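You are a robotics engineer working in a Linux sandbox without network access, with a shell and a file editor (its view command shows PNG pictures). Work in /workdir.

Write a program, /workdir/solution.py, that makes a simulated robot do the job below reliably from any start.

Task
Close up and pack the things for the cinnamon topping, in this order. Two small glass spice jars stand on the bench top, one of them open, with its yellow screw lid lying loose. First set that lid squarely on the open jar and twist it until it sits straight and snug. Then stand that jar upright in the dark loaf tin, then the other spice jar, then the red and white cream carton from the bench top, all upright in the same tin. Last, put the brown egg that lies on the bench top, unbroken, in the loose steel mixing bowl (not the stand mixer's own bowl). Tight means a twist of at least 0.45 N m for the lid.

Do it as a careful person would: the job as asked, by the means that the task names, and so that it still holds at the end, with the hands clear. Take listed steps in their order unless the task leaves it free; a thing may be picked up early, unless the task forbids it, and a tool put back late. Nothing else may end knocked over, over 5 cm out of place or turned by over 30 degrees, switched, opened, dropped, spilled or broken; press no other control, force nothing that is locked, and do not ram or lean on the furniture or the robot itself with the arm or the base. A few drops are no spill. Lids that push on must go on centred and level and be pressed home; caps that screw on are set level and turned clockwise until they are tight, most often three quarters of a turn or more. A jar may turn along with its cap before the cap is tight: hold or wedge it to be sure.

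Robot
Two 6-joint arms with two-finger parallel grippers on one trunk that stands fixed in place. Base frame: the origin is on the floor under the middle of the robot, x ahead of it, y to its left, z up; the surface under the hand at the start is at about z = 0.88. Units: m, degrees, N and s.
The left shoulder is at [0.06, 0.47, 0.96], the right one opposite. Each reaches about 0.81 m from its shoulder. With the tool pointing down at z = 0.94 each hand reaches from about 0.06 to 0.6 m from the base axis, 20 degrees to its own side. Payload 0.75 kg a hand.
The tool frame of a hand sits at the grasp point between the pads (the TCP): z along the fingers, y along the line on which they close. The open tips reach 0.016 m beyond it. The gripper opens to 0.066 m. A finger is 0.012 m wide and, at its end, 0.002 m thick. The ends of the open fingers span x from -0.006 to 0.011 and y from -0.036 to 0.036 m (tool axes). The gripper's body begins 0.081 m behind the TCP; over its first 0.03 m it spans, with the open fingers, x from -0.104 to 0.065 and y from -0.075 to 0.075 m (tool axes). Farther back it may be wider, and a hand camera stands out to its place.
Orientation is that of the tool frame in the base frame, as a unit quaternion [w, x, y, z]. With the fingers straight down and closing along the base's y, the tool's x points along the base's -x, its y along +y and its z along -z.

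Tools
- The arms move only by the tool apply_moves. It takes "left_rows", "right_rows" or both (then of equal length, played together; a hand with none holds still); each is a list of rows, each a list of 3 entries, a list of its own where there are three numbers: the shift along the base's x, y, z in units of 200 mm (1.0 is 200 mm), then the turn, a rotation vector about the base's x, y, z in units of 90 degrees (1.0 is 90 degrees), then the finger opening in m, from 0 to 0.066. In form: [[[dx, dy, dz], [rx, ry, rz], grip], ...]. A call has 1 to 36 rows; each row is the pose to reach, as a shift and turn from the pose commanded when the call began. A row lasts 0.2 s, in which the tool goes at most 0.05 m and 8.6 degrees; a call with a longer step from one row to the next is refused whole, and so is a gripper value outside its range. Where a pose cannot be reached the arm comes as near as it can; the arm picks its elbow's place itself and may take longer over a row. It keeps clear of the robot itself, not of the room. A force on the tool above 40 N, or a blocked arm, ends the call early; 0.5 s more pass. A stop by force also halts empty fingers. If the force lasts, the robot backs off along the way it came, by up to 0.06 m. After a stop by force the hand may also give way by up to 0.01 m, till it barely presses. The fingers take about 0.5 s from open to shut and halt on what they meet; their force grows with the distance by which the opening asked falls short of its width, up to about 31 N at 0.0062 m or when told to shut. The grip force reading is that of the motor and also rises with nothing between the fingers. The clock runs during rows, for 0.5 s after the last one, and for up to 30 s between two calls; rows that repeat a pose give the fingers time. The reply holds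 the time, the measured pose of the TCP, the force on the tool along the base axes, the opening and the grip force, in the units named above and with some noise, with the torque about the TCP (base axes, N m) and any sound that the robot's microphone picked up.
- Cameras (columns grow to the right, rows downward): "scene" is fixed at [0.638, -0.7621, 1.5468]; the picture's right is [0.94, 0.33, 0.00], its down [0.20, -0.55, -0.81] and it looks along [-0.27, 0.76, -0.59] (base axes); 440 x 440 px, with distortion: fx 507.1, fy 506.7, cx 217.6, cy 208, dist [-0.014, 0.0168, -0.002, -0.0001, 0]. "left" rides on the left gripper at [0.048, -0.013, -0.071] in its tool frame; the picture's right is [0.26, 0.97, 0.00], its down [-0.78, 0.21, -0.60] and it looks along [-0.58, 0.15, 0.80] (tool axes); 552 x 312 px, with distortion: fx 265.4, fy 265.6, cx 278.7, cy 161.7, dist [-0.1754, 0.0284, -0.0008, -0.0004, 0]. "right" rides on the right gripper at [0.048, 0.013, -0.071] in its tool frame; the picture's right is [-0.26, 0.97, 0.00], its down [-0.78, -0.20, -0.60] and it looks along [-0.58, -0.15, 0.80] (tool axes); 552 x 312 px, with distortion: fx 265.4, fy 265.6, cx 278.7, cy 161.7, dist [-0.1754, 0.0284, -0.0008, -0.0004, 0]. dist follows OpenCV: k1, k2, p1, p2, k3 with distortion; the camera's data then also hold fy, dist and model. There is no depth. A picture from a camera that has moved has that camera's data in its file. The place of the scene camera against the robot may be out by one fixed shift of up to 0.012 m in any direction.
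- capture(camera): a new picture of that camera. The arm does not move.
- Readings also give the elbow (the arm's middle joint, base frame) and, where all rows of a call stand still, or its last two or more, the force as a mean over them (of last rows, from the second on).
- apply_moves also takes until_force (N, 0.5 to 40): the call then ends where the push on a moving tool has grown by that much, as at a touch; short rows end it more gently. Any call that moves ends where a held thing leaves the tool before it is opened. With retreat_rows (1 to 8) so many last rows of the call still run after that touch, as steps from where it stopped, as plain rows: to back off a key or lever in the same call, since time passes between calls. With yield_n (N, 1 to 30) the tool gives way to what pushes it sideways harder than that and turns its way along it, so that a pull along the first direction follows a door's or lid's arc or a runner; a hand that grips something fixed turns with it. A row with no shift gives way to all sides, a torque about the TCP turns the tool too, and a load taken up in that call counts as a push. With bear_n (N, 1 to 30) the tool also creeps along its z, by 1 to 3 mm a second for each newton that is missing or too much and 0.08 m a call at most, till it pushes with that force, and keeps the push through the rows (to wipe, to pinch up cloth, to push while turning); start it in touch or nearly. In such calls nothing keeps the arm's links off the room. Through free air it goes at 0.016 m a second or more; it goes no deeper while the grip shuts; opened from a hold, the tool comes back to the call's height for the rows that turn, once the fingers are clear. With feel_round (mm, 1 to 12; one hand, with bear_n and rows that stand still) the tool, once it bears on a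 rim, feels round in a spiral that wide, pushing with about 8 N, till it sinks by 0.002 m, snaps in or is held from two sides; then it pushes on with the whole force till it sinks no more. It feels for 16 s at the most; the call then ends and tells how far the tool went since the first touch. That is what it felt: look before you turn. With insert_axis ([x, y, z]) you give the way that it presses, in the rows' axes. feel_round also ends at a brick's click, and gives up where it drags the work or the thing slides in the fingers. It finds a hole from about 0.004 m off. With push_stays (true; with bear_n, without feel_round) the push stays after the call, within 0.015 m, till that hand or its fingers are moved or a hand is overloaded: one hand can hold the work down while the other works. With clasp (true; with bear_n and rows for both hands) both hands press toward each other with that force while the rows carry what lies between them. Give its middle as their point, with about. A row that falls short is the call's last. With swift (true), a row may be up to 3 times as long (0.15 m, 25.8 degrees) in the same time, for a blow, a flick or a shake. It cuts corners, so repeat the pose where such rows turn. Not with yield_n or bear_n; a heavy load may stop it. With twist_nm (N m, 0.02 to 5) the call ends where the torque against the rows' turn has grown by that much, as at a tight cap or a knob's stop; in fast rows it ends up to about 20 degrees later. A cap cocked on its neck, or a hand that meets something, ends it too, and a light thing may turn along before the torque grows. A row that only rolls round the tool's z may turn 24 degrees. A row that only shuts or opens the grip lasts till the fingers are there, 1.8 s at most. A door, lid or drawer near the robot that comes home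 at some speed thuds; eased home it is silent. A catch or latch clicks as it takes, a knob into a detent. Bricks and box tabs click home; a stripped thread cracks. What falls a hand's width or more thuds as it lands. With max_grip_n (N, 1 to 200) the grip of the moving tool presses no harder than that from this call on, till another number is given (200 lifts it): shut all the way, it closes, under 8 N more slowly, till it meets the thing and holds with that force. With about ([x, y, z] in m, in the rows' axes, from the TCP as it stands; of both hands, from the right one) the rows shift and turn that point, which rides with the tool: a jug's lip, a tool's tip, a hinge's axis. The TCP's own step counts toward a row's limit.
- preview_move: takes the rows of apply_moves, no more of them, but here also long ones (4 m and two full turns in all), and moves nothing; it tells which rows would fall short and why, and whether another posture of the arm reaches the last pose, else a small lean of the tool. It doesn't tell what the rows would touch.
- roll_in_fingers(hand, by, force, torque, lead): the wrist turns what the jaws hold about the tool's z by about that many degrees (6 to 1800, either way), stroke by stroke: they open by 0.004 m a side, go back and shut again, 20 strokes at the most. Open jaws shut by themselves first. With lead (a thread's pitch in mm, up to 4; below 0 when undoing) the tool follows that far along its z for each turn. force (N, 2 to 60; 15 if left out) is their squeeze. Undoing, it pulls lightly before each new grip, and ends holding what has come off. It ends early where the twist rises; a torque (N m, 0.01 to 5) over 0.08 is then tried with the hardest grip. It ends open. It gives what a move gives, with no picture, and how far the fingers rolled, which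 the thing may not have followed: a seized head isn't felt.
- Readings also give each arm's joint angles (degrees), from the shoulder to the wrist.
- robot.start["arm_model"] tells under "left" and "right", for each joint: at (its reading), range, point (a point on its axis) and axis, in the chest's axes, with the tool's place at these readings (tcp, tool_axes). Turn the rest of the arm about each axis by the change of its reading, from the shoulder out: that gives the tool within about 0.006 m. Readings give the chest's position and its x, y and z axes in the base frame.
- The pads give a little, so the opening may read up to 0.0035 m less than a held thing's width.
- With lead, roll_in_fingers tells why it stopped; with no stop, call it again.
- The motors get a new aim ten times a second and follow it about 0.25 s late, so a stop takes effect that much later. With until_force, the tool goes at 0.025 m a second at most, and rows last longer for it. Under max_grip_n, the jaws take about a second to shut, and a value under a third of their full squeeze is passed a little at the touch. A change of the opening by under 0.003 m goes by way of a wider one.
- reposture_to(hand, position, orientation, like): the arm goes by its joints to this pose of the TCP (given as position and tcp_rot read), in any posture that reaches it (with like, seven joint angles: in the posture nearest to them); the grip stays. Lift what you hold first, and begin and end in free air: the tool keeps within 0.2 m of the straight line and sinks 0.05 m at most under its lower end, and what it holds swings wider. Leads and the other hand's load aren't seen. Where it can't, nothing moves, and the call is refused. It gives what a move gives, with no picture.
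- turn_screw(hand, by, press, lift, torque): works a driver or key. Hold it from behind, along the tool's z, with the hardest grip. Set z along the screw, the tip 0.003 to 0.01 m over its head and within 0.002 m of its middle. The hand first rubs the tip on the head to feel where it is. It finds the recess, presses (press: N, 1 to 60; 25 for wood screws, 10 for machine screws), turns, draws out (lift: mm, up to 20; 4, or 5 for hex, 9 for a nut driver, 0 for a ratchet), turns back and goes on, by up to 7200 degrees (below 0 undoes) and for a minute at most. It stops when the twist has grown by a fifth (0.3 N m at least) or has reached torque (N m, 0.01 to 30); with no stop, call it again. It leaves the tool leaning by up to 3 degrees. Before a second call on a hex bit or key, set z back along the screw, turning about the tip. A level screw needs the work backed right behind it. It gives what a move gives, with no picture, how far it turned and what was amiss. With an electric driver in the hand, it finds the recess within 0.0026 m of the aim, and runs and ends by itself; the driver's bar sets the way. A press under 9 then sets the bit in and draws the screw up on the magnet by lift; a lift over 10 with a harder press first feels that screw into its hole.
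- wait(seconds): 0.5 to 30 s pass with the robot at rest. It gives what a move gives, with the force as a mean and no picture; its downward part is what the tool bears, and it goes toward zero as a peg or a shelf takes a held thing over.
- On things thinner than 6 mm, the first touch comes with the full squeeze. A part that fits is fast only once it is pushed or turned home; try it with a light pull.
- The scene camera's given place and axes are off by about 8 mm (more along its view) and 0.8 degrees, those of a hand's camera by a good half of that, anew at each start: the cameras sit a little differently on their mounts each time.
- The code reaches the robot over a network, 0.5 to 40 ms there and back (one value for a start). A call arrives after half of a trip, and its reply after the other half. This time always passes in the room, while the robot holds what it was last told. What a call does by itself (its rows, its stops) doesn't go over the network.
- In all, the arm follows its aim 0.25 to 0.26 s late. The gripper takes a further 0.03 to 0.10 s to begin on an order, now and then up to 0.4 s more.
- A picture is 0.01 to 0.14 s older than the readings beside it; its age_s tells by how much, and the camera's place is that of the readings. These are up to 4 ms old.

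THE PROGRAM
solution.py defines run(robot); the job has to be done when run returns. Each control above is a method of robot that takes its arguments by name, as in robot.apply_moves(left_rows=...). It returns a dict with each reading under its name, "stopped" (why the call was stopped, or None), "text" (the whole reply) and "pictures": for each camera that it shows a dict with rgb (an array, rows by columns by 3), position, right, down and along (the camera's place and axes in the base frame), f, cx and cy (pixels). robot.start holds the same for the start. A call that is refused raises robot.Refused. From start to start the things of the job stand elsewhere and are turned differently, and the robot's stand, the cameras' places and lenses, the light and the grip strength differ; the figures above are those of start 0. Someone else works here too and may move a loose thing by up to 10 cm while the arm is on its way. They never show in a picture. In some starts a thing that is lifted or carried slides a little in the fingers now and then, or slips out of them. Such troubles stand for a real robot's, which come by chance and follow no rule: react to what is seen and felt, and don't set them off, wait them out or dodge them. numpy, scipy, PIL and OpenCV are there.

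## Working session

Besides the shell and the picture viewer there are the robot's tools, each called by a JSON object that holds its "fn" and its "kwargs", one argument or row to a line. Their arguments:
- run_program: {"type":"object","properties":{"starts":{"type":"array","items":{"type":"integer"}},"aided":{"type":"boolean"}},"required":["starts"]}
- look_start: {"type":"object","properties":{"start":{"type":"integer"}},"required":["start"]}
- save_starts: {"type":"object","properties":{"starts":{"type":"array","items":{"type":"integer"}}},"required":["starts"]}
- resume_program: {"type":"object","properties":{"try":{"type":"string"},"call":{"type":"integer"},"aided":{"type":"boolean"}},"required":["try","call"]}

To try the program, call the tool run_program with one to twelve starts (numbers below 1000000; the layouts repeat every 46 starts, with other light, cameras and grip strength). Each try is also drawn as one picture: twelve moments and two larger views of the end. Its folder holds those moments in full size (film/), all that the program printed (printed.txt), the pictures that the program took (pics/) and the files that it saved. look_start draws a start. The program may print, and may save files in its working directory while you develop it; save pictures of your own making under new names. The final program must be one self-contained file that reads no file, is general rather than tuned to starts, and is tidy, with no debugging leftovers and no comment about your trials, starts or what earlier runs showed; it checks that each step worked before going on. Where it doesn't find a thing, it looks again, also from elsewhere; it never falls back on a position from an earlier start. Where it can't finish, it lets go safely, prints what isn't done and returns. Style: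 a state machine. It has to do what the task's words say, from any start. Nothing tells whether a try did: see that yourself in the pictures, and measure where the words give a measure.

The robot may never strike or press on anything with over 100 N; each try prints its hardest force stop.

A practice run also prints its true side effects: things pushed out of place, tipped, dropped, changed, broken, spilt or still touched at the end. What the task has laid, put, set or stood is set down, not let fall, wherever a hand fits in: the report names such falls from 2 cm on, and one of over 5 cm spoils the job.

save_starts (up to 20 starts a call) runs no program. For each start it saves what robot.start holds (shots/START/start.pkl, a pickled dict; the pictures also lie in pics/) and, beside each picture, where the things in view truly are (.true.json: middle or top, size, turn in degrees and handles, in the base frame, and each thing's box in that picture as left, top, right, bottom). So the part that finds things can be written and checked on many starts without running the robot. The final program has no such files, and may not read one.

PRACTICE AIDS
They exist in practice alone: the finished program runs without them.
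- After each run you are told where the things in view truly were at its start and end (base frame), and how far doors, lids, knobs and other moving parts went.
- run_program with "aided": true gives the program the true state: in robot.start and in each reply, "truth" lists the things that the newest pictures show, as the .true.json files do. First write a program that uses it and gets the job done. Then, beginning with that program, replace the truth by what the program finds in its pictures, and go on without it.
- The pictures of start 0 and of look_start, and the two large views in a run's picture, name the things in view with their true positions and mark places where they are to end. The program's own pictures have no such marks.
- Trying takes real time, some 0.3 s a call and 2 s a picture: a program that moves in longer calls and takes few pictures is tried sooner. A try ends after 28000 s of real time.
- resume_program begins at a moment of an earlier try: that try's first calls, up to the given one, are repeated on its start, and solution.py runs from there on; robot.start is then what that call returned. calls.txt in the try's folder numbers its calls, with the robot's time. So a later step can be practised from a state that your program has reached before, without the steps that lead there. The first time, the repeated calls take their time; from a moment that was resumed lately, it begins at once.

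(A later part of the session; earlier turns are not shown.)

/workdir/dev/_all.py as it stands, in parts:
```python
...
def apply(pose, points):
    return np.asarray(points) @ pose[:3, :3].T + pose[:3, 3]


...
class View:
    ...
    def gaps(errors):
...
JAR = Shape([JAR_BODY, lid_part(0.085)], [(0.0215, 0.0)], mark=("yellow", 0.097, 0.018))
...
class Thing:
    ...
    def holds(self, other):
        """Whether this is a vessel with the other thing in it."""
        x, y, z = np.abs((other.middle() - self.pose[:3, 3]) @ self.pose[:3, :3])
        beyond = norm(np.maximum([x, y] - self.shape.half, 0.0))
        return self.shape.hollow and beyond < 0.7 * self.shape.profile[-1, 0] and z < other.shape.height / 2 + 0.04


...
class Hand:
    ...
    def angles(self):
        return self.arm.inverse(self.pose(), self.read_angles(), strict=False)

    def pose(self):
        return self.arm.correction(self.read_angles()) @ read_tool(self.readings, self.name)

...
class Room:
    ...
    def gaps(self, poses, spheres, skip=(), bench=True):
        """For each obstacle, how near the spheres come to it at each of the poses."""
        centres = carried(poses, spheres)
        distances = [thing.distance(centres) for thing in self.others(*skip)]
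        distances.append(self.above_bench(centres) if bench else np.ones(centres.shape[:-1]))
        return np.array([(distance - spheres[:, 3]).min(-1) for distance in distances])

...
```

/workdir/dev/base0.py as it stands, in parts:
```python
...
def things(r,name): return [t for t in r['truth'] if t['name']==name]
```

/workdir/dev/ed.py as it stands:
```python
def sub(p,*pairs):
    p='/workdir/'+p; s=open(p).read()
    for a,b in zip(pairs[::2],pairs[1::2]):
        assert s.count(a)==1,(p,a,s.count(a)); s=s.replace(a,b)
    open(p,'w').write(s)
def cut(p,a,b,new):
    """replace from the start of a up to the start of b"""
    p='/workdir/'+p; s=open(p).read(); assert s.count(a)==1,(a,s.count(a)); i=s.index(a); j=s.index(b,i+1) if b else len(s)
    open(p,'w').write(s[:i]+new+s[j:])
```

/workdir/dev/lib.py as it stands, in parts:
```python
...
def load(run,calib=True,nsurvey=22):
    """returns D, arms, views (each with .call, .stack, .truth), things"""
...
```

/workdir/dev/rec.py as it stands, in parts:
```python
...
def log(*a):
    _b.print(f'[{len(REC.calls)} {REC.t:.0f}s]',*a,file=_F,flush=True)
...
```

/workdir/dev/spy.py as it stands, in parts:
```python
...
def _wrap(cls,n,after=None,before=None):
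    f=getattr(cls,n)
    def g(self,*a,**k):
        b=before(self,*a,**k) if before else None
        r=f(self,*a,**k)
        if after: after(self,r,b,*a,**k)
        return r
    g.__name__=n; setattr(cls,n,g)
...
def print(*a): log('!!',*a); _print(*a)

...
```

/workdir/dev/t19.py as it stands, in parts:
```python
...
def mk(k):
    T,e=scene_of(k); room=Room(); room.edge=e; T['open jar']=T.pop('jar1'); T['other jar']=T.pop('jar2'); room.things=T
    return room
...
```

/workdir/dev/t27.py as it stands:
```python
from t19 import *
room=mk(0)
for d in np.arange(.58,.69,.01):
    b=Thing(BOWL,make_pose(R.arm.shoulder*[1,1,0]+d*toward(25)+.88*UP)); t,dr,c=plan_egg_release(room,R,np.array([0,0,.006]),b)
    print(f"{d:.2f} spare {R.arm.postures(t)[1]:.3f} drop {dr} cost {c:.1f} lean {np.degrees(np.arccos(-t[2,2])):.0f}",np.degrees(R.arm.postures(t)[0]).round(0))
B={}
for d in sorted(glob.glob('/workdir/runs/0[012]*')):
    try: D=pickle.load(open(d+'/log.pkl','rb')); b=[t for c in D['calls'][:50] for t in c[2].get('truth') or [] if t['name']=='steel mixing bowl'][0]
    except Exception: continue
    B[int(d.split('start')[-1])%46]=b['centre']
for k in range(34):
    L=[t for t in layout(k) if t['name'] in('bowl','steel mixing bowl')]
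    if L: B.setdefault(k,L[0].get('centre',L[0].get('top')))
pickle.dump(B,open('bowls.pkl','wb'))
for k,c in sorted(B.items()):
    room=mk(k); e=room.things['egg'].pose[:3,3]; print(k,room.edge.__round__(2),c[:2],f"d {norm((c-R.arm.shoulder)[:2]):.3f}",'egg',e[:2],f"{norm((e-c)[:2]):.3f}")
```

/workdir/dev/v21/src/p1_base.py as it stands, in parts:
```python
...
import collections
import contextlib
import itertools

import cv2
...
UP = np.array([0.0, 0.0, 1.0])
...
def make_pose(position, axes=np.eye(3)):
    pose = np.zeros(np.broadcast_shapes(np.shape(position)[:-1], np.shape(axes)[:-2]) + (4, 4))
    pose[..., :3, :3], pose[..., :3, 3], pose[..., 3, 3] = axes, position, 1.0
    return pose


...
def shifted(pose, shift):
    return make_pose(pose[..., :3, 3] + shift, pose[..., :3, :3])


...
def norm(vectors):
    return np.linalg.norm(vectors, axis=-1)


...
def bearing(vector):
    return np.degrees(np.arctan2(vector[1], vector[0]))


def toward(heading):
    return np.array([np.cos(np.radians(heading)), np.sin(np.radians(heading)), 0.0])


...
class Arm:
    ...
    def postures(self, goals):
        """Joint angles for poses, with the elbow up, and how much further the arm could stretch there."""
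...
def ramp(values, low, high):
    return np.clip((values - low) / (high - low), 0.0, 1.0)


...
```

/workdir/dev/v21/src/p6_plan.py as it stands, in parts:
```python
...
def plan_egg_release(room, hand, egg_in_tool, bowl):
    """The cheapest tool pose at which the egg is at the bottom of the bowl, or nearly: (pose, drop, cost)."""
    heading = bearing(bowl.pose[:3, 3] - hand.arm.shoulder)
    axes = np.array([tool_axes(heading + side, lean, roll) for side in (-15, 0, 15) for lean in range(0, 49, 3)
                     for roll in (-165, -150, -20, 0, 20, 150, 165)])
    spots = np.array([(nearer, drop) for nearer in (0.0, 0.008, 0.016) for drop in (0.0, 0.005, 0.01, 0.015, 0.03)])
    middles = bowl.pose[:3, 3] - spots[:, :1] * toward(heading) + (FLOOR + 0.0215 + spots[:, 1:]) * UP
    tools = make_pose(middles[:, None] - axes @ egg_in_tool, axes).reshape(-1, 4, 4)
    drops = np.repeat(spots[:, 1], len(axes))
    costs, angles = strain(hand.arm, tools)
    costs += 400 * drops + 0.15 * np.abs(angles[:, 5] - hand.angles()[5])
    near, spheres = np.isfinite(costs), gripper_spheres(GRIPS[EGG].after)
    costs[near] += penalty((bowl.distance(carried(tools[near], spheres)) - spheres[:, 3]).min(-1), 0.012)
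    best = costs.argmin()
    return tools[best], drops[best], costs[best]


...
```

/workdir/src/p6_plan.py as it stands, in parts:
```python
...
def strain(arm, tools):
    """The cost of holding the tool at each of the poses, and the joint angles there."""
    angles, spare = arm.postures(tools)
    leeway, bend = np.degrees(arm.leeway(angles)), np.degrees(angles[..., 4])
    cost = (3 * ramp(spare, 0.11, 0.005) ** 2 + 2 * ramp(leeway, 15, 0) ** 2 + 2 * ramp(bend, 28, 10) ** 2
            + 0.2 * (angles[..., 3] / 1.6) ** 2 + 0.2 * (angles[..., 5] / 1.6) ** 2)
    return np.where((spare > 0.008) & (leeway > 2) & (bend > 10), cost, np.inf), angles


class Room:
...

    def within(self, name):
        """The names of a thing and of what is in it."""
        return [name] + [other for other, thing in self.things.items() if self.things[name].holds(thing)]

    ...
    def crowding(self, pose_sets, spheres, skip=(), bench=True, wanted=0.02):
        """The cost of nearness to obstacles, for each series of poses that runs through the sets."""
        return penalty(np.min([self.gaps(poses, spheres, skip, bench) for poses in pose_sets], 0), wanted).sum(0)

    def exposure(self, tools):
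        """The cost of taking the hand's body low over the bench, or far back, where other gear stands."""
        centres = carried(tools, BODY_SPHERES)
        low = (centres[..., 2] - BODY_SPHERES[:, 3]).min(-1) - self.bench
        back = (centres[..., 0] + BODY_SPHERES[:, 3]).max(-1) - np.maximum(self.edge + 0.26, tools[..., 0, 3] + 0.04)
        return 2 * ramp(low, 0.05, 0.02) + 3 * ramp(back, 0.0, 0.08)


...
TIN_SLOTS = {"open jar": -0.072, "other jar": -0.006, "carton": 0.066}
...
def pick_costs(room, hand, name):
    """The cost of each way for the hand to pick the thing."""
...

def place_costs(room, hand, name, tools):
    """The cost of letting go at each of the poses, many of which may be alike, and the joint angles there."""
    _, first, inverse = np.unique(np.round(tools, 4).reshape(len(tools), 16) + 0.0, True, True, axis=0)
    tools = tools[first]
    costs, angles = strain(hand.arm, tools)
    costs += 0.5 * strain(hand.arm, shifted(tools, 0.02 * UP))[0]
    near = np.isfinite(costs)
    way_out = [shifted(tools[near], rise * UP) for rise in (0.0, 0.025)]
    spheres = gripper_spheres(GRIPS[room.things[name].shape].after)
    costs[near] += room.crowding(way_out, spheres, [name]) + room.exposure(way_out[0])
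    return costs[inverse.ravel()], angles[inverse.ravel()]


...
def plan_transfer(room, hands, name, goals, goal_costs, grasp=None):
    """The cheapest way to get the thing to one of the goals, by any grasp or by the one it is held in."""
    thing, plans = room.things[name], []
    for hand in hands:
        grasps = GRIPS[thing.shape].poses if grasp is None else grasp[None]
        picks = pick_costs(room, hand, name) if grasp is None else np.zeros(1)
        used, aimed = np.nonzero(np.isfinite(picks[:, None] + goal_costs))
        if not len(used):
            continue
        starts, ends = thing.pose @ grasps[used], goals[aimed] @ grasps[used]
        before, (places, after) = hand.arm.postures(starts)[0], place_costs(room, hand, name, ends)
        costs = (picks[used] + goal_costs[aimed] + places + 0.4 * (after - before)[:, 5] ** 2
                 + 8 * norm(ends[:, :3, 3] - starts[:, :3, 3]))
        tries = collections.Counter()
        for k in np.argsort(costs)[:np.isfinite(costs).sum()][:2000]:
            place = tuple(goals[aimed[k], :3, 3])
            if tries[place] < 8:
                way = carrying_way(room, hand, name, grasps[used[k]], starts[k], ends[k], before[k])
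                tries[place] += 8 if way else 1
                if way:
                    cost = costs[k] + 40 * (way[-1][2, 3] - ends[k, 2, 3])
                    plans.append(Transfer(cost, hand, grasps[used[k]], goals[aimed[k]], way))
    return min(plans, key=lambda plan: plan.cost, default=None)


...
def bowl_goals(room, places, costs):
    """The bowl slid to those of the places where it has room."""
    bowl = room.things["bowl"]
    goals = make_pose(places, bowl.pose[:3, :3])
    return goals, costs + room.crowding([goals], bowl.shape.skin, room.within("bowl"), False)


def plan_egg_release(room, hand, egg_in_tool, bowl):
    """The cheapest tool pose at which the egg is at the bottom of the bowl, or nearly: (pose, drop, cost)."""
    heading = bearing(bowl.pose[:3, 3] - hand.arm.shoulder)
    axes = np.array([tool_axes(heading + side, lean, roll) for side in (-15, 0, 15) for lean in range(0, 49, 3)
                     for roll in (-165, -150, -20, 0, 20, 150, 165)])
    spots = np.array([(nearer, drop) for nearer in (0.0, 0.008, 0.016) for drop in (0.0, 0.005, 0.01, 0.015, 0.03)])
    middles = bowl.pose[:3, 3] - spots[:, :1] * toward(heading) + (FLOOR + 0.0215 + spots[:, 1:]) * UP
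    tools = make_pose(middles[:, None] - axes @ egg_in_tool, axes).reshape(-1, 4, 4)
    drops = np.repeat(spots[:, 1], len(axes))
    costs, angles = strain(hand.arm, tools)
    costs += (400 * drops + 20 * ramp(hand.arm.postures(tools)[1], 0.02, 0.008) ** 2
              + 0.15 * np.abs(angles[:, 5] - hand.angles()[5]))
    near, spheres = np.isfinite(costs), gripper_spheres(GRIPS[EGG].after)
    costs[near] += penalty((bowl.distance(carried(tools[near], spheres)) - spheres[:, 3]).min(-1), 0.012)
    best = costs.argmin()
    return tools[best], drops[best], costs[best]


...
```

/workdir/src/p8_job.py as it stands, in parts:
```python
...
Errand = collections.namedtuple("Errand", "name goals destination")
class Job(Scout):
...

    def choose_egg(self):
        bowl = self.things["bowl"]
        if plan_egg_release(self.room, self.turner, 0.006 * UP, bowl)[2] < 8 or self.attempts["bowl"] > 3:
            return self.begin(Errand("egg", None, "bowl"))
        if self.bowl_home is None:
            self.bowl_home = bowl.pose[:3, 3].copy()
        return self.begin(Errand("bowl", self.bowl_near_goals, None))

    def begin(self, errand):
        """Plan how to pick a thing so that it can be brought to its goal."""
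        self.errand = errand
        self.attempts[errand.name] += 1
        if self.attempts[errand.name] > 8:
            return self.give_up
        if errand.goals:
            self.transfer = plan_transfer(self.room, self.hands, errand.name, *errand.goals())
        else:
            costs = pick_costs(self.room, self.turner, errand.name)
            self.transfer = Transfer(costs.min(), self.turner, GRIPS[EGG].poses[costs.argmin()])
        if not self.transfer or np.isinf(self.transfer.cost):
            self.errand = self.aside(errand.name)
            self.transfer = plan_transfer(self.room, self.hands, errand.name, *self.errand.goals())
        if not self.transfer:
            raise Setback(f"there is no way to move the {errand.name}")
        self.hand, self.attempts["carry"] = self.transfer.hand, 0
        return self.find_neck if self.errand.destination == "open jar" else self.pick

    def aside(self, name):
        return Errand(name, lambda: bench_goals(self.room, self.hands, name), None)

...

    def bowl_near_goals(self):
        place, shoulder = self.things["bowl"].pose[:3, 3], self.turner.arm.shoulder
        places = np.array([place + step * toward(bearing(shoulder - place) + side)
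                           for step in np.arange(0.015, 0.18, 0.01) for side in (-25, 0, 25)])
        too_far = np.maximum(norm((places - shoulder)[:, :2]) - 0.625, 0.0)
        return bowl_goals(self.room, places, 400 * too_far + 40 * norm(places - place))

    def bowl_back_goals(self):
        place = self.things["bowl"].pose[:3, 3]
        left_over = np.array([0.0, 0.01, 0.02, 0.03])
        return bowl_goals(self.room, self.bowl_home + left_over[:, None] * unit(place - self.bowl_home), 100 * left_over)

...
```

```bash
cd /workdir && cp -r src dev/v23_src && python3 - <<'E'
import sys; sys.path.insert(0,'dev')
from ed import *
sub('src/p6_plan.py',
'''    """The cost of holding the tool at each of the poses, and the joint angles there."""
''','''    """The cost of holding the tool at each of the poses, and the joint angles there. Near full stretch the
    joints' friction alone reads as a force that stops the arm."""
''',
'''    cost = (3 * ramp(spare, 0.11, 0.005) ** 2 + 2 * ramp(leeway, 15, 0) ** 2 + 2 * ramp(bend, 28, 10) ** 2
            + 0.2 * (angles[..., 3] / 1.6) ** 2 + 0.2 * (angles[..., 5] / 1.6) ** 2)
''','''    cost = (3 * ramp(spare, 0.11, 0.005) ** 2 + 24 * ramp(spare, 0.028, 0.008) ** 2
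            + 2 * ramp(leeway, 15, 0) ** 2 + 2 * ramp(bend, 28, 10) ** 2
            + 0.2 * (angles[..., 3] / 1.6) ** 2 + 0.2 * (angles[..., 5] / 1.6) ** 2)
''',
'''    def within(self, name):
''','''    def supposing(self, name, pose):
        """The room as it would be with a thing at another pose."""
        room = copy.copy(self)
        room.things = {**self.things, name: Thing(self.things[name].shape, pose)}
        return room

    def within(self, name):
''',
'''def place_costs(room, hand, name, tools):
    """The cost of letting go at each of the poses, many of which may be alike, and the joint angles there."""
''','''def place_costs(room, hand, name, tools, headroom):
    """The cost of letting go at each of the poses, many of which may be alike, and the joint angles there."""
''',
'''shifted(tools, 0.02 * UP))[0]
''','''shifted(tools, headroom * UP))[0]
''',
'''    costs[near] += room.crowding(way_out, spheres, [name]) + room.exposure(way_out[0])
''','''    skip = [name, "open jar"] if name == "lid" else [name]
    costs[near] += room.crowding(way_out, spheres, skip) + room.exposure(way_out[0])
''',
'''    thing, plans = room.things[name], []
    for hand in hands:
''','''    thing, plans = room.things[name], []
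    headroom = 0.086 if room.things["tin"].holds(Thing(thing.shape, goals[0])) else 0.02
    for hand in hands:
''',
'''place_costs(room, hand, name, ends)
''','''place_costs(room, hand, name, ends, headroom)
''',
'''    costs += (400 * drops + 20 * ramp(hand.arm.postures(tools)[1], 0.02, 0.008) ** 2
              + 0.15 * np.abs(angles[:, 5] - hand.angles()[5]))
''','''    costs += 400 * drops + 0.15 * np.abs(angles[:, 5] - hand.angles()[5])
''',
'''def plan_egg_release(''','''def bowl_near_goals(room, hand):
    """Places for the bowl where the hand reaches its bottom, and beside which it can still pick the egg."""
    place = room.things["bowl"].pose[:3, 3]
    places = np.array([place + step * toward(bearing(hand.arm.shoulder - place) + side)
                       for step in np.arange(0.015, 0.18, 0.015) for side in (-40, -20, 0, 20, 40)])
    too_far = np.maximum(norm((places - hand.arm.shoulder)[:, :2]) - 0.625, 0.0)
    goals, costs = bowl_goals(room, places, 400 * too_far + 40 * norm(places - place))
    best = np.argsort(costs)[:20]
    return goals[best], costs[best] + [pick_costs(room.supposing("bowl", goal), hand, "egg").min() for goal in goals[best]]


def plan_egg_release(''')
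sub('src/p1_base.py','import contextlib\n','import contextlib\nimport copy\n')
cut('src/p8_job.py','    def bowl_near_goals(self):','    def bowl_back_goals','')
E
dev/b.sh; cd dev; head -5 lib.py; python3 t27.py 2>&1 | head -12
cat > t29.py <<'E'
from t19 import *
B=pickle.load(open('bowls.pkl','rb'))
for k,c in sorted(B.items()):
    room=mk(k); room.things['bowl'].pose[:2,3]=c[:2]
    del room.things['lid']; room.things['open jar'].shape=JAR
    tin=room.things['tin'].pose[:3,3]
    for n,y in TIN_SLOTS.items(): room.things[n].pose=make_pose(tin+[0,y,.004])
    c0=plan_egg_release(room,R,np.array([0,0,.006]),room.things['bowl'])[2]; e0=pick_costs(room,R,'egg').min()
    s=f"{k} d {norm((c-R.arm.shoulder)[:2]):.3f} rel {c0:.1f} pick {e0:.1f} L {pick_costs(room,L,'egg').min():.1f}"
    if c0>=8:
        t0=time.time(); g,cs=bowl_near_goals(room,R); p=plan_transfer(room,[R],'bowl',g,cs)
        s+=f' goals {cs.min():.1f}'
        if p:
            r2=room.supposing('bowl',p.goal); s+=f" plan {p.cost:.1f} slide {norm(p.goal[:2,3]-c[:2]):.3f} d {norm((p.goal[:3,3]-R.arm.shoulder)[:2]):.3f} pick {pick_costs(r2,R,'egg').min():.1f} rel {plan_egg_release(r2,R,np.array([0,0,.006]),r2.things['bowl'])[2]:.1f} {time.time()-t0:.1f}s"
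    print(s,flush=True)
E
python3 t29.py
```

```text
import glob,pickle,sys,os,time
_src=''.join(open(f).read() for f in sorted(glob.glob('/workdir/src/p[0-9]*.py')))
open('/workdir/dev/_all.py','w').write(_src)
from _all import *
from montage import mont
0.58 spare 0.055 drop 0.0 cost 1.9 lean 12 [ 24.  39.  61.   4.  69. 148.]
0.59 spare 0.046 drop 0.0 cost 2.2 lean 12 [ 24.  41.  56.   4.  71. 148.]
0.60 spare 0.036 drop 0.0 cost 2.6 lean 12 [ 24.  44.  51.   3.  73. 148.]
0.61 spare 0.026 drop 0.0 cost 3.2 lean 12 [ 24.  47.  45.   3.  76. 148.]
0.62 spare 0.027 drop 0.0 cost 4.3 lean 15 [ 24.  47.  46.   4.  73. 148.]
0.63 spare 0.027 drop 0.0 cost 4.8 lean 15 [ 25.  47.  46.   0.  72. 165.]
0.64 spare 0.027 drop 0.005 cost 6.4 lean 21 [ 23.  48.  46.   7.  67. 146.]
0.65 spare 0.029 drop 0.01 cost 9.3 lean 24 [ 25.  47.  47.   0.  62. 165.]
0.66 spare 0.028 drop 0.015 cost 11.3 lean 30 [ 22.  48.  46.  10.  58. 144.]
0.67 spare 0.022 drop 0.015 cost 14.4 lean 30 [ 25.  50.  42.   0.  58. 165.]
0.68 spare 0.029 drop 0.03 cost 17.5 lean 36 [ 25.  47.  47.   0.  50. 165.]
0 0.25 [0.661, -0.28] d 0.630 egg [ 0.28 -0.32] 0.378
0 d 0.630 rel 4.9 pick 1.5 L inf
1 d 0.649 rel 9.2 pick 1.3 L inf goals 2.5 plan 3.8 slide 0.030 d 0.620 pick 1.3 rel 4.4 1.9s
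2 d 0.628 rel 4.7 pick 1.2 L inf
3 d 0.638 rel 6.3 pick 1.4 L inf
4 d 0.659 rel 11.3 pick 2.8 L inf goals 4.6 plan 6.2 slide 0.045 d 0.617 pick 2.8 rel 4.1 1.8s
5 d 0.694 rel 27.8 pick 2.4 L inf goals 5.4 plan 8.1 slide 0.075 d 0.624 pick 2.4 rel 4.5 1.6s
6 d 0.625 rel 4.6 pick 1.2 L inf
7 d 0.717 rel inf pick 1.4 L inf goals 5.6 plan 9.4 slide 0.105 d 0.619 pick 1.4 rel 4.2 1.7s
8 d 0.691 rel 23.7 pick 2.0 L inf goals 5.3 plan 8.0 slide 0.075 d 0.621 pick 2.3 rel 4.4 1.6s
9 d 0.610 rel 3.2 pick 1.3 L inf
10 d 0.689 rel 21.4 pick 1.4 L inf goals 5.0 plan 7.6 slide 0.090 d 0.623 pick 1.4 rel 4.5 1.4s
11 d 0.619 rel 4.2 pick 2.5 L inf
12 d 0.736 rel inf pick 3.5 L inf goals 10.2 plan 15.2 slide 0.120 d 0.625 pick 5.4 rel 4.6 1.3s
13 d 0.719 rel inf pick 1.9 L inf goals 6.1 plan 10.0 slide 0.105 d 0.622 pick 1.9 rel 4.4 1.5s
14 d 0.578 rel 1.9 pick 3.2 L inf
15 d 0.735 rel inf pick 3.0 L inf goals 9.0 plan 13.9 slide 0.120 d 0.623 pick 4.2 rel 4.5 1.6s
16 d 0.683 rel 17.7 pick 3.3 L inf goals 6.4 plan 8.7 slide 0.060 d 0.623 pick 4.0 rel 4.5 1.5s
17 d 0.683 rel 17.7 pick 4.4 L inf goals 8.0 plan 10.5 slide 0.090 d 0.616 pick 4.4 rel 4.1 1.6s
18 d 0.700 rel 39.2 pick 12.0 L inf goals 15.2 plan 18.5 slide 0.135 d 0.603 pick 9.8 rel 2.7 0.7s
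19 d 0.710 rel inf pick 1.2 L inf goals 4.8 plan 8.2 slide 0.090 d 0.620 pick 1.2 rel 4.3 1.7s
20 d 0.688 rel 20.8 pick 1.5 L inf goals 4.5 plan 7.0 slide 0.075 d 0.618 pick 1.5 rel 4.1 1.9s
21 d 0.624 rel 4.5 pick 1.2 L inf
24 d 0.636 rel 6.1 pick 2.2 L inf
25 d 0.604 rel 2.8 pick 1.5 L inf
27 d 0.738 rel inf pick 1.2 L inf goals 6.0 plan 11.0 slide 0.120 d 0.618 pick 1.2 rel 4.1 1.4s
28 d 0.676 rel 16.7 pick 1.3 L inf goals 3.7 plan 5.8 slide 0.060 d 0.620 pick 1.3 rel 4.2 1.7s
29 d 0.673 rel 16.2 pick 1.4 L inf goals 3.8 plan 5.9 slide 0.060 d 0.617 pick 1.4 rel 4.1 1.9s
32 d 0.596 rel 2.4 pick 1.2 L inf
```

```bash
cd /workdir && python3 - <<'E'
import sys; sys.path.insert(0,'dev')
from ed import *
cut('src/p8_job.py','    def choose_egg(self):','    def begin(','''    def choose_egg(self):
        """A bowl that is too far off, or in the egg's way, is slid nearer first and slid back afterward."""
        room, hand, bowl = self.room, self.turner, self.things["bowl"]
        in_reach = plan_egg_release(room, hand, 0.006 * UP, bowl)[2] < 8
        if (in_reach and np.isfinite(pick_costs(room, hand, "egg").min())) or self.attempts["bowl"] > 3:
            return self.begin(Errand("egg", None, "bowl"))
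        near_goals = bowl_near_goals(room, hand)
        if near_goals[1].min() > 25 and not self.attempts["egg"]:
            return self.begin(self.aside("egg"))
        if self.bowl_home is None:
            self.bowl_home = bowl.pose[:3, 3].copy()
        return self.begin(Errand("bowl", lambda: near_goals, None))

''')
E
cat > dev/inj1.py <<'E'

# dev: false beliefs, as if someone had moved things
_DONE=set(); _RNG=[None]
def _displace(job,name,lo=.05,hi=.1):
    if _RNG[0] is None: _RNG[0]=np.random.default_rng(int(abs(job.things['egg'].pose[1,3])*1e5))
    rng=_RNG[0]; room=job.room; th=job.things[name]; names=room.within(name)
    for _ in range(200):
        d=rng.uniform(lo,hi)*toward(rng.uniform(0,360)); p=shifted(th.pose,d)
        pts=apply(p,th.shape.points)
        if pts[:,0].min()>room.edge+.005 and p[0,3]<max(th.pose[0,3]+.02,room.edge+.22) and room.gaps(p,th.shape.skin,names+[h.load for h in job.hands],False).min()>.015: break
    else: return log('   INJECT none',name)
    for n in names: job.things[n].pose=shifted(job.things[n].pose,d)
    log('   INJECT',names,d.round(3))
def _inj_begin(self,errand):
    if errand.name not in _DONE and errand.name!='bowl': _DONE.add(errand.name); _displace(self,errand.name)
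_wrap(Job,'begin',before=_inj_begin)
def _inj_carry(self):
    d=self.errand.destination; key=(d,'to')
    if d and key not in _DONE and (d!='tin' or self.errand.name==['open jar','other jar','carton'][int(abs(self.things['egg'].pose[0,3])*1e4)%3]): _DONE.add(key); _displace(self,d)
_wrap(Job,'carry',before=_inj_carry); _wrap(Job,'carry_egg',before=_inj_carry)
E
dev/b.sh dev/inj1.py; python3 dev/moved.py '023*' | tail; cat src/p4_vision.py
```

```text
023_start13 260
023_start15 309
023_start17 263
023_start18 280
023_start19 281
023_start20 265
023_start21 268
023_start8 278


# ---------------------------------------------------------------------------------------------
# Fitting a shape to the edges in pictures
# ---------------------------------------------------------------------------------------------

def sample(image, pixels):
    pixels = pixels.astype(np.float32)
    return cv2.remap(image, pixels[..., 0], pixels[..., 1], cv2.INTER_LINEAR, borderMode=cv2.BORDER_REPLICATE)


def contour(view, thing, blocked):
    """For each part, points of its outline that the view shows: (part, points, pixels, inward normals)."""
    eye, found = (view.position - thing.pose[:3, 3]) @ thing.pose[:3, :3], []
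    for part in sorted(thing.shape.parts, key=lambda part: norm(part.points.mean(0) - eye)):
        local = (apply(thing.pose, part.points) - view.position) @ view.pose[:3, :3]
        if local[:, 2].min() < 0.01:
            continue
        flat = (local[:, :2] / local[:, 2:]).astype(np.float32)
        order = cv2.convexHull(flat, returnPoints=False)[:, 0]
        order = np.r_[order, order[0]]
        run = np.r_[0.0, np.cumsum(norm(np.diff(flat[order], axis=0)))]
        marks = np.linspace(0.0, run[-1], int(np.clip(run[-1] * view.lens[0, 0] / 4, 12, 72)), endpoint=False)
        own = np.stack([np.stack([np.interp((marks + shift) % run[-1], run, axis) for axis in part.points[order].T], 1)
                        for shift in (-0.004, 0.0, 0.004)])
        points = apply(thing.pose, own)
        before, pixels, after = view.project(points)
        normals = unit(after - before) @ np.array([[0.0, 1.0], [-1.0, 0.0]])
        shown = (own[1, :, 2] > part.heights[0]) & (own[1, :, 2] < part.heights[1]) & view.shows(pixels, blocked)
        if shown.sum() >= 4:
            found.append((part, points[1, shown], pixels[shown], normals[shown]))
        if not thing.shape.hollow:
            blocked = blocked | view.outline(points[1], 2)
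    return found


def edge_profiles(view, colour, pixels, normals, offsets):
    """How clearly an edge crosses each normal at each of the evenly spaced offsets, from 0 to 1."""
    lines = pixels[:, None] + offsets[:, None] * normals[:, None]
    aside = 1.2 * normals[:, None, ::-1] * [1, -1]
    one, other = sample(view.channels, lines + aside), sample(view.channels, lines - aside)
    level = (one[..., 0] + other[..., 0]) / 2 + 25
    across = norm(np.gradient(one + other, offsets, axis=1)) / 2
    strength = across ** 2 / (across ** 2 + 3 * (norm(one - other) / 2.4) ** 2 + (0.035 * level) ** 2)
    peaks = (across >= np.roll(across, 1, 1)) & (across > np.roll(across, -1, 1))
    peaks[:, [0, -1]] = False
    if colour:
        inside, outside = (sample(view.colours[colour], lines + side * normals[:, None]) for side in (2.5, -2.5))
        strength *= (0.35 + 0.65 * inside) * (1 - 0.8 * outside)
    return (strength * peaks).astype(np.float32)


def twisted(pose, centre, twist):
    rotation = turn(twist[3:])
    return make_pose(centre + twist[:3] + rotation @ (pose[:3, 3] - centre), rotation @ pose[:3, :3])


def edge_tables(thing, views, masks, moves):
    """For every outline point: its view, how many table cells it shifts with each move, and its table
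    of edges near that point, each edge smeared as wide as the search is coarse."""
    rows, cells = [], np.linspace(-1.0, 1.0, TABLE)
    for number, (view, blocked) in enumerate(zip(views, masks)):
        for part, points, pixels, normals in contour(view, thing, blocked):
            shifts = moves[:, None, :3] + np.cross(moves[:, None, 3:], points - thing.middle())
            slopes = ((view.project(points + 0.01 * shifts) - pixels) * normals).sum(-1).T / 0.01
            blur = np.hypot(0.7, 0.0006 * view.lens[0, 0] / norm(thing.middle() - view.position))
            reach = np.abs(slopes).sum(1).max() + 4 * blur
            offsets = np.linspace(-reach, reach, 2 * int(max(reach / 0.7, TABLE // 4)) + 1)
            edges = edge_profiles(view, part.colour, pixels, normals, offsets)
            smear = np.exp(-0.5 * ((cells[:, None] * reach - offsets) / max(blur, reach / 14)) ** 2)
            table = np.cbrt(edges ** 3 @ (smear.T ** 3).astype(np.float32))
            rows.append((np.full(len(points), number), slopes * (TABLE // 2) / reach, np.minimum(table, 1.0)))
    return [np.concatenate(column) for column in zip(*rows)]


def fit(thing, views, moves, others=(), rounds=(1.0, 0.3, 0.08)):
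    """The thing moved to where its outline lies best on edges, within the given twists either way.
    Its score is the share of the outline that has edges; it is low where little of it is in view."""
    views = sorted((view for view in views if view.may_show(thing)),
                   key=lambda view: norm(view.position - thing.middle()))[:8]
    masks = [view.hidden(thing, others) for view in views]
    thing, random = Thing(thing.shape, thing.pose), np.random.default_rng(0)
    for scale in rounds:
        tables = edge_tables(thing, views, masks, moves * scale)
        if not tables:
            return Thing(thing.shape, thing.pose)
        _, slopes, table = tables
        best, starts = np.zeros(len(moves)), np.arange(len(table)) * TABLE + TABLE // 2 + 0.5
        for spread in (1.0, 0.35, 0.12):
            trials = np.clip(best + spread * random.uniform(-1, 1, (50 * len(moves) + 50, len(moves))), -1, 1)
            trials[0] = best
            sums = table.ravel()[(starts + trials @ slopes.T).astype(int)].sum(1)
            best = trials[np.argmax(sums - 0.5 * (trials ** 2).sum(1))]
        thing.pose = twisted(thing.pose, thing.middle(), best @ moves * scale)
        thing.score = sums.max() / (len(table) + 12)
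    return thing


def bench_moves(shift, degrees=0.0, rise=0.0):
    """The twists by which a thing on the bench may be off."""
    moves = np.diag([shift, shift, rise, 0.0, 0.0, np.radians(degrees)])
    return moves[moves.any(1)]


# ---------------------------------------------------------------------------------------------
# Finding things: the pictures are laid over each other as plans of the bench
# ---------------------------------------------------------------------------------------------

class Plan:
    """A grid over a part of the bench, with rows along x and columns along y."""

    CELL = 0.003

    def __init__(self, views, bench, centre=(0.52, 0.0), half=(0.36, 0.62)):
        self.views, self.bench = views, bench
        spans = [np.arange(middle - reach, middle + reach, self.CELL) for middle, reach in zip(centre, half)]
        self.cells = np.stack(np.meshgrid(*spans, [bench], indexing="ij"), -1)[:, :, 0].astype(np.float32)

    def mean(self, height, measure):
        """The mean over the views of a measure, taken from the view and the pixels of the cells."""
        total, count = np.zeros(self.cells.shape[:2], np.float32), 0.5
        for view in self.views:
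            pixels = view.project(self.cells + height * UP)
            weight = view.shows(pixels, view.fingers) / (1 + (norm(self.cells - view.position) / 0.5) ** 4)
            total, count = total + weight * measure(view, pixels), count + weight
        return total / count

    def spots(self, colour, height, radius):
        """How much more of the colour lies within the radius than round it."""
        def contrast(view, pixels):
            share = sample(view.colours[colour], pixels)
            inner, outer = (cv2.GaussianBlur(share, (0, 0), size * radius / self.CELL) for size in (0.5, 1.3))
            return inner - outer
        return self.mean(height, contrast)

    def edges(self, height):
        """Edges as complex numbers with twice the angle of their normals."""
        def edge(view, pixels):
            level = np.log(sample(view.channels[..., 0], pixels) + 25)
            slope = cv2.Sobel(level, cv2.CV_32F, 0, 1) + 1j * cv2.Sobel(level, cv2.CV_32F, 1, 0)
            return slope ** 2 / (np.abs(slope) ** 2 + 0.5)
        return self.mean(height, edge)

    def rim_match(self, edges, rim):
        """How well the edges run along a closed line of points, laid about each cell."""
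        ends = np.roll(rim, 1, 0)
        half = int(norm(rim[:, :2]).max() / self.CELL) + 3
        pattern = np.zeros((2 * half + 1, 2 * half + 1, 2), np.float32)
        for one, other in zip(rim[:, :2], ends[:, :2]):
            angle = 2 * np.arctan2(*(other - one)[::-1]) + np.pi
            line = [tuple(np.round(point[::-1] / self.CELL + half).astype(int).tolist()) for point in (one, other)]
            cv2.line(pattern, *line, (np.cos(angle), np.sin(angle)), 2)
        pattern /= norm(pattern).sum()
        return sum(cv2.filter2D(part.astype(np.float32), -1, pattern[..., k], borderType=cv2.BORDER_CONSTANT)
                   for k, part in enumerate((edges.real, edges.imag)))

    def peaks(self, votes, count):
        highest = np.argwhere((votes > 0.02) & (votes >= cv2.dilate(votes, np.ones((11, 11)))))
        return sorted(map(tuple, highest), key=lambda cell: -votes[cell])[:count]

    def guesses(self, shape, rest, count):
        """Likely poses of a shape that rests in the given way, in groups that differ only by their turn."""
        if shape.hollow:
            rim = (shape.parts[0].points + shape.parts[1].points) / 2
            edges, turns = self.edges(rim[0, 2]), [yawed(yaw) for yaw in range(0, shape.symmetry + 1, 4)]
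            votes = np.array([self.rim_match(edges, rim @ axes.T) for axes in turns])
            return [[make_pose(self.cells[cell], turns[votes[:, cell[0], cell[1]].argmax()])]
                    for cell in self.peaks(votes.max(0), count)]
        colour, height, radius = shape.mark
        mark = apply(rest, height * UP)
        period = shape.symmetry if abs(rest[2, 2]) > 0.9 else 360
        turns = [yawed(yaw) for yaw in range(0, max(period, 1), 30)]
        return [[make_pose(self.cells[cell] - axes @ (mark * [1, 1, 0]), axes) @ rest for axes in turns]
                for cell in self.peaks(self.spots(colour, mark[2], radius), count)]

    def find(self, shape, others, rest=np.eye(4), rise=0.0, count=4):
        """The best fit of the shape that stands clear of the other things, or None."""
        fits = []
        for group in self.guesses(shape, rest, count):
            degrees = 18.0 if len(group) > 1 else 6.0 if shape.symmetry else 0.0
            rough = fit(Thing(shape, group[0]), self.views, bench_moves(0.016), others, (1.0,))
            starts = [Thing(shape, shifted(pose, rough.pose[:3, 3] - group[0][:3, 3])) for pose in group]
            thing = max((fit(start, self.views, bench_moves(0.01, degrees), others, (1.0, 0.4)) for start in starts),
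                        key=lambda thing: thing.score)
            thing = fit(thing, self.views, bench_moves(0.006, degrees / 2, rise), others)
            if not any(other.distance(thing.middle()) < 0.008 for other in others if not other.shape.hollow):
                fits.append(thing)
        return max(fits, key=lambda thing: thing.score, default=None)

    def front_edge(self):
        """The x of the bench's front edge: the first long line across the plan."""
        lines = np.clip(self.edges(-0.002).real, 0.0, None).mean(1)
        places = self.cells[:, 0, 0]
        return places[np.argmax(lines * (places > 0.21) * (places < 0.45))] - 0.01
```

{"fn": "run_program", "kwargs": {
  "starts": [18,22,23,24,25,26],
  "aided": true
}}

```text
start 18: the program ran to its end; ended at 932 s after 497 calls; force stops 0; side effects: none; picture: runs/024_start18/film.png
truly, at the start (base frame, m): spice jar middle [0.446, -0.294, 0.93], turned 50.0 degrees; tin top [0.49, 0.0, 0.884], turned -90.0 degrees; spice jar middle [0.354, 0.113, 0.93], turned -26.0 degrees; single cream carton middle [0.337, 0.254, 0.946], turned 79.0 degrees; egg middle [0.548, -0.168, 0.9], turned -144.0 degrees; lid middle [0.337, 0.254, 1.011], turned 79.0 degrees; lid middle [0.36, -0.12, 0.889], turned -90.0 degrees; lid middle [0.354, 0.113, 0.974], turned -26.0 degrees; loaf tin middle [0.49, 0.0, 0.915], turned -90.0 degrees
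truly, at the end (base frame, m): spice jar middle [0.494, -0.069, 0.934], turned 77.0 degrees; spice jar middle [0.498, -0.004, 0.934], turned -41.0 degrees; single cream carton middle [0.49, 0.057, 0.95], turned 104.0 degrees; egg middle [0.706, -0.206, 0.903], turned -119.0 degrees; lid middle [0.49, 0.057, 1.015], turned 104.0 degrees; lid middle [0.494, -0.069, 0.979], turned 9.0 degrees
truly, parts that move: top steel cabinet drawer slides from 0 (shut) to 475 (open) mm: 0 at the start, 0 to 0 on the way, 0 at the end; second steel cabinet drawer slides from 0 (shut) to 475 (open) mm: 0 at the start, 0 to 0 on the way, 0 at the end; stand mixer beater turns from 0 (shut) to 180 (open) degrees: 0 at the start, 0 to 0 on the way, 0 at the end; stand mixer head turns from 0 (shut) to 50 (open) degrees: -0 at the start, -0 to -0 on the way, -0 at the end
Setback in set_down: the lid does not go down on the neck
Setback in carry_egg: the bowl cannot be found
Setback in carry_egg: the bowl cannot be found
Setback in carry_egg: the bowl cannot be found
The job is done.

start 22: the program crashed; ended at 97 s after 47 calls; force stops 0; side effects: none; picture: runs/024_start22/film.png
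truly, at the start (base frame, m): spice jar middle [0.336, -0.136, 0.93], turned -113.0 degrees; spice jar middle [0.373, 0.314, 0.93], turned 95.0 degrees; single cream carton middle [0.497, 0.236, 0.946], turned -78.0 degrees; egg middle [0.454, -0.359, 0.899], turned -40.0 degrees; lid middle [0.373, 0.314, 0.974], turned 95.0 degrees; lid middle [0.36, -0.07, 0.889], turned -90.0 degrees; lid middle [0.497, 0.236, 1.011], turned -78.0 degrees; loaf tin middle [0.49, 0.05, 0.915], turned -90.0 degrees
truly, at the end (base frame, m): spice jar middle [0.336, -0.136, 0.93], turned -113.0 degrees; tin top [0.49, 0.05, 0.884], turned -90.0 degrees; spice jar middle [0.373, 0.314, 0.93], turned 95.0 degrees; single cream carton middle [0.497, 0.236, 0.946], turned -78.0 degrees; egg middle [0.454, -0.359, 0.899], turned -40.0 degrees; lid middle [0.373, 0.314, 0.974], turned 95.0 degrees; lid middle [0.497, 0.236, 1.011], turned -78.0 degrees; lid middle [0.36, -0.07, 0.889], turned -90.0 degrees
truly, parts that move: top steel cabinet drawer slides from 0 (shut) to 475 (open) mm: 0 at the start, 0 to 0 on the way, 0 at the end
Setback in choose: there is no way to move the lid
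Traceback (most recent call last):
  File "solution.py", line 1812, in run
    try: _run(REC)
         ~~~~^^^^^
  File "solution.py", line 1788, in run
    Job(robot).run()
    ~~~~~~~~~~~~~~^^
  File "solution.py", line 1386, in run
    state = state()
  File "solution.py", line 1843, in g
    r=f(self,*a,**k)
  File "solution.py", line 1766, in recover
    if self.carrying(self.hand):
       ~~~~~~~~~~~~~^^^^^^^^^^^
  File "solution.py", line 1744, in carrying
    return hand.aloft and GRIPS[self.things[hand.load].shape].fits(hand.width())
           ^^^^^^^^^^
AttributeError: 'NoneType' object has no attribute 'aloft'

start 23: the program ran to its end; ended at 804 s after 405 calls; force stops 0; side effects: none; picture: runs/024_start23/film.png
truly, at the start (base frame, m): spice jar middle [0.414, -0.184, 0.93], turned 166.0 degrees; tin top [0.49, 0.05, 0.884], turned -90.0 degrees; spice jar middle [0.366, 0.134, 0.93], turned -66.0 degrees; single cream carton middle [0.477, 0.255, 0.946], turned -89.0 degrees; egg middle [0.466, -0.267, 0.9], turned 143.0 degrees; lid middle [0.36, -0.07, 0.889], turned -90.0 degrees; lid middle [0.477, 0.255, 1.011], turned -89.0 degrees; lid middle [0.366, 0.134, 0.974], turned -66.0 degrees; loaf tin middle [0.49, 0.05, 0.915], turned -90.0 degrees
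truly, at the end (base frame, m): spice jar middle [0.491, -0.03, 0.934], turned 160.0 degrees; spice jar middle [0.493, 0.042, 0.934], turned -65.0 degrees; single cream carton middle [0.491, 0.115, 0.95], turned -88.0 degrees; lid middle [0.491, 0.115, 1.015], turned -88.0 degrees
truly, parts that move: top steel cabinet drawer slides from 0 (shut) to 475 (open) mm: 0 at the start, 0 to 0 on the way, 0 at the end; second steel cabinet drawer slides from 0 (shut) to 475 (open) mm: 0 at the start, 0 to 0 on the way, 0 at the end; stand mixer beater turns from 0 (shut) to 180 (open) degrees: 0 at the start, 0 to 0 on the way, 0 at the end; stand mixer head turns from 0 (shut) to 50 (open) degrees: -0 at the start, -0 to -0 on the way, -0 at the end
solution.py:1854: RuntimeWarning: invalid value encountered in arccos
  log('   plan',t.hand.name,f'cost {t.cost:.1f} lean {np.degrees(np.arccos(-a[2,2])):.0f} h {t.grasp[2,3]:.3f} q',np.degrees(t.hand.arm.postures(a)[0]).round(0),'goal',None if t.goal is None else t.goal[:3,3])
The job is done.

start 24: the program ran to its end; ended at 724 s after 346 calls; force stops 0; side effects: none; picture: runs/024_start24/film.png
truly, at the start (base frame, m): spice jar middle [0.345, -0.228, 0.93], turned -38.0 degrees; tin top [0.44, 0.0, 0.884], turned -90.0 degrees; spice jar middle [0.28, 0.081, 0.93], turned 126.0 degrees; single cream carton middle [0.381, 0.256, 0.946], turned -167.0 degrees; egg middle [0.438, -0.415, 0.899], turned -97.0 degrees; lid middle [0.381, 0.256, 1.011], turned -167.0 degrees; lid middle [0.31, -0.12, 0.889], turned -90.0 degrees; loaf tin middle [0.44, 0.0, 0.915], turned -90.0 degrees; lid middle [0.28, 0.081, 0.974], turned 126.0 degrees; steel mixing bowl middle [0.653, -0.241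, 0.927], turned 103.0 degrees; stand mixer beater middle [0.7, 0.49, 1.011], turned to 0.0 degrees (shut 0.0, open 180.0); mixer bowl middle [0.7, 0.472, 0.996], turned -90.0 degrees; microwave power dial middle [0.646, 0.741, 1.074], turned to 180.0 degrees (shut 0.0, open 180.0)
truly, at the end (base frame, m): spice jar middle [0.442, -0.069, 0.934], turned -45.0 degrees; tin top [0.44, 0.0, 0.884], turned -90.0 degrees; spice jar middle [0.28, 0.081, 0.93], turned 126.0 degrees; single cream carton middle [0.381, 0.256, 0.946], turned -167.0 degrees; egg middle [0.438, -0.415, 0.899], turned -97.0 degrees; lid middle [0.381, 0.256, 1.011], turned -167.0 degrees; lid middle [0.28, 0.081, 0.974], turned 126.0 degrees; lid middle [0.442, -0.069, 0.979], turned -11.0 degrees
truly, parts that move: stand mixer beater turns from 0 (shut) to 180 (open) degrees: 0 at the start, 0 to 0 on the way, 0 at the end; microwave power dial turns from 0 (shut) to 180 (open) degrees: 180 at the start, 180 to 180 on the way, 180 at the end; top steel cabinet drawer slides from 0 (shut) to 475 (open) mm: 0 at the start, 0 to 0 on the way, 0 at the end; second steel cabinet drawer slides from 0 (shut) to 475 (open) mm: 0 at the start, 0 to 0 on the way, 0 at the end
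Not done: stand the other jar in the tin; stand the carton in the tin; put the egg in the bowl

start 25: the program ran to its end; ended at 441 s after 192 calls; force stops 0; side effects: none; picture: runs/024_start25/film.png
truly, at the start (base frame, m): spice jar middle [0.362, -0.108, 0.93], turned -106.0 degrees; tin top [0.49, 0.1, 0.884], turned -90.0 degrees; spice jar middle [0.383, 0.251, 0.93], turned 1.0 degrees; single cream carton middle [0.357, 0.437, 0.946], turned 66.0 degrees; egg middle [0.44, -0.196, 0.899], turned 127.0 degrees; lid middle [0.383, 0.251, 0.974], turned 1.0 degrees; lid middle [0.36, -0.02, 0.889], turned -90.0 degrees; loaf tin middle [0.49, 0.1, 0.915], turned -90.0 degrees; lid middle [0.357, 0.437, 1.011], turned 66.0 degrees; steel mixing bowl middle [0.588, -0.176, 0.927], turned 168.0 degrees
truly, at the end (base frame, m): spice jar middle [0.362, -0.108, 0.93], turned -106.0 degrees; tin top [0.49, 0.1, 0.884], turned -90.0 degrees; spice jar middle [0.383, 0.251, 0.93], turned 1.0 degrees; single cream carton middle [0.357, 0.437, 0.946], turned 66.0 degrees; egg middle [0.44, -0.196, 0.899], turned 127.0 degrees; lid middle [0.357, 0.437, 1.011], turned 66.0 degrees; lid middle [0.383, 0.251, 0.974], turned 1.0 degrees; baking tray middle [0.434, -0.653, 0.893], turned -82.0 degrees; stiff baking liner middle [0.434, -0.653, 0.882], turned -82.0 degrees; loaf tin middle [0.49, 0.1, 0.915], turned -90.0 degrees
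truly, parts that move: top steel cabinet drawer slides from 0 (shut) to 475 (open) mm: 0 at the start, 0 to 0 on the way, 0 at the end; second steel cabinet drawer slides from 0 (shut) to 475 (open) mm: 0 at the start, 0 to 0 on the way, 0 at the end
Not done: screw the lid on tight; stand the open jar in the tin; stand the other jar in the tin; stand the carton in the tin; put the egg in the bowl

start 26: the program ran to its end; ended at 412 s after 168 calls; force stops 0; side effects: none; picture: runs/024_start26/film.png
truly, at the start (base frame, m): spice jar middle [0.481, -0.205, 0.93], turned -152.0 degrees; tin top [0.49, 0.05, 0.884], turned -90.0 degrees; spice jar middle [0.368, 0.077, 0.93], turned -111.0 degrees; single cream carton middle [0.511, 0.335, 0.946], turned 169.0 degrees; egg middle [0.455, -0.314, 0.9], turned -160.0 degrees; lid middle [0.511, 0.335, 1.011], turned 169.0 degrees; lid middle [0.36, -0.07, 0.889], turned -90.0 degrees; lid middle [0.368, 0.077, 0.974], turned -111.0 degrees; loaf tin middle [0.49, 0.05, 0.915], turned -90.0 degrees
truly, at the end (base frame, m): spice jar middle [0.481, -0.205, 0.93], turned -152.0 degrees; spice jar middle [0.368, 0.077, 0.93], turned -111.0 degrees; single cream carton middle [0.511, 0.335, 0.946], turned 169.0 degrees; egg middle [0.455, -0.314, 0.9], turned -160.0 degrees; lid middle [0.511, 0.335, 1.011], turned 169.0 degrees; lid middle [0.368, 0.077, 0.974], turned -111.0 degrees; lid middle [0.36, -0.07, 0.889], turned -90.0 degrees
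truly, parts that move: top steel cabinet drawer slides from 0 (shut) to 475 (open) mm: 0 at the start, 0 to 0 on the way, 0 at the end
Not done: screw the lid on tight; stand the open jar in the tin; stand the other jar in the tin; stand the carton in the tin; put the egg in the bowl
```

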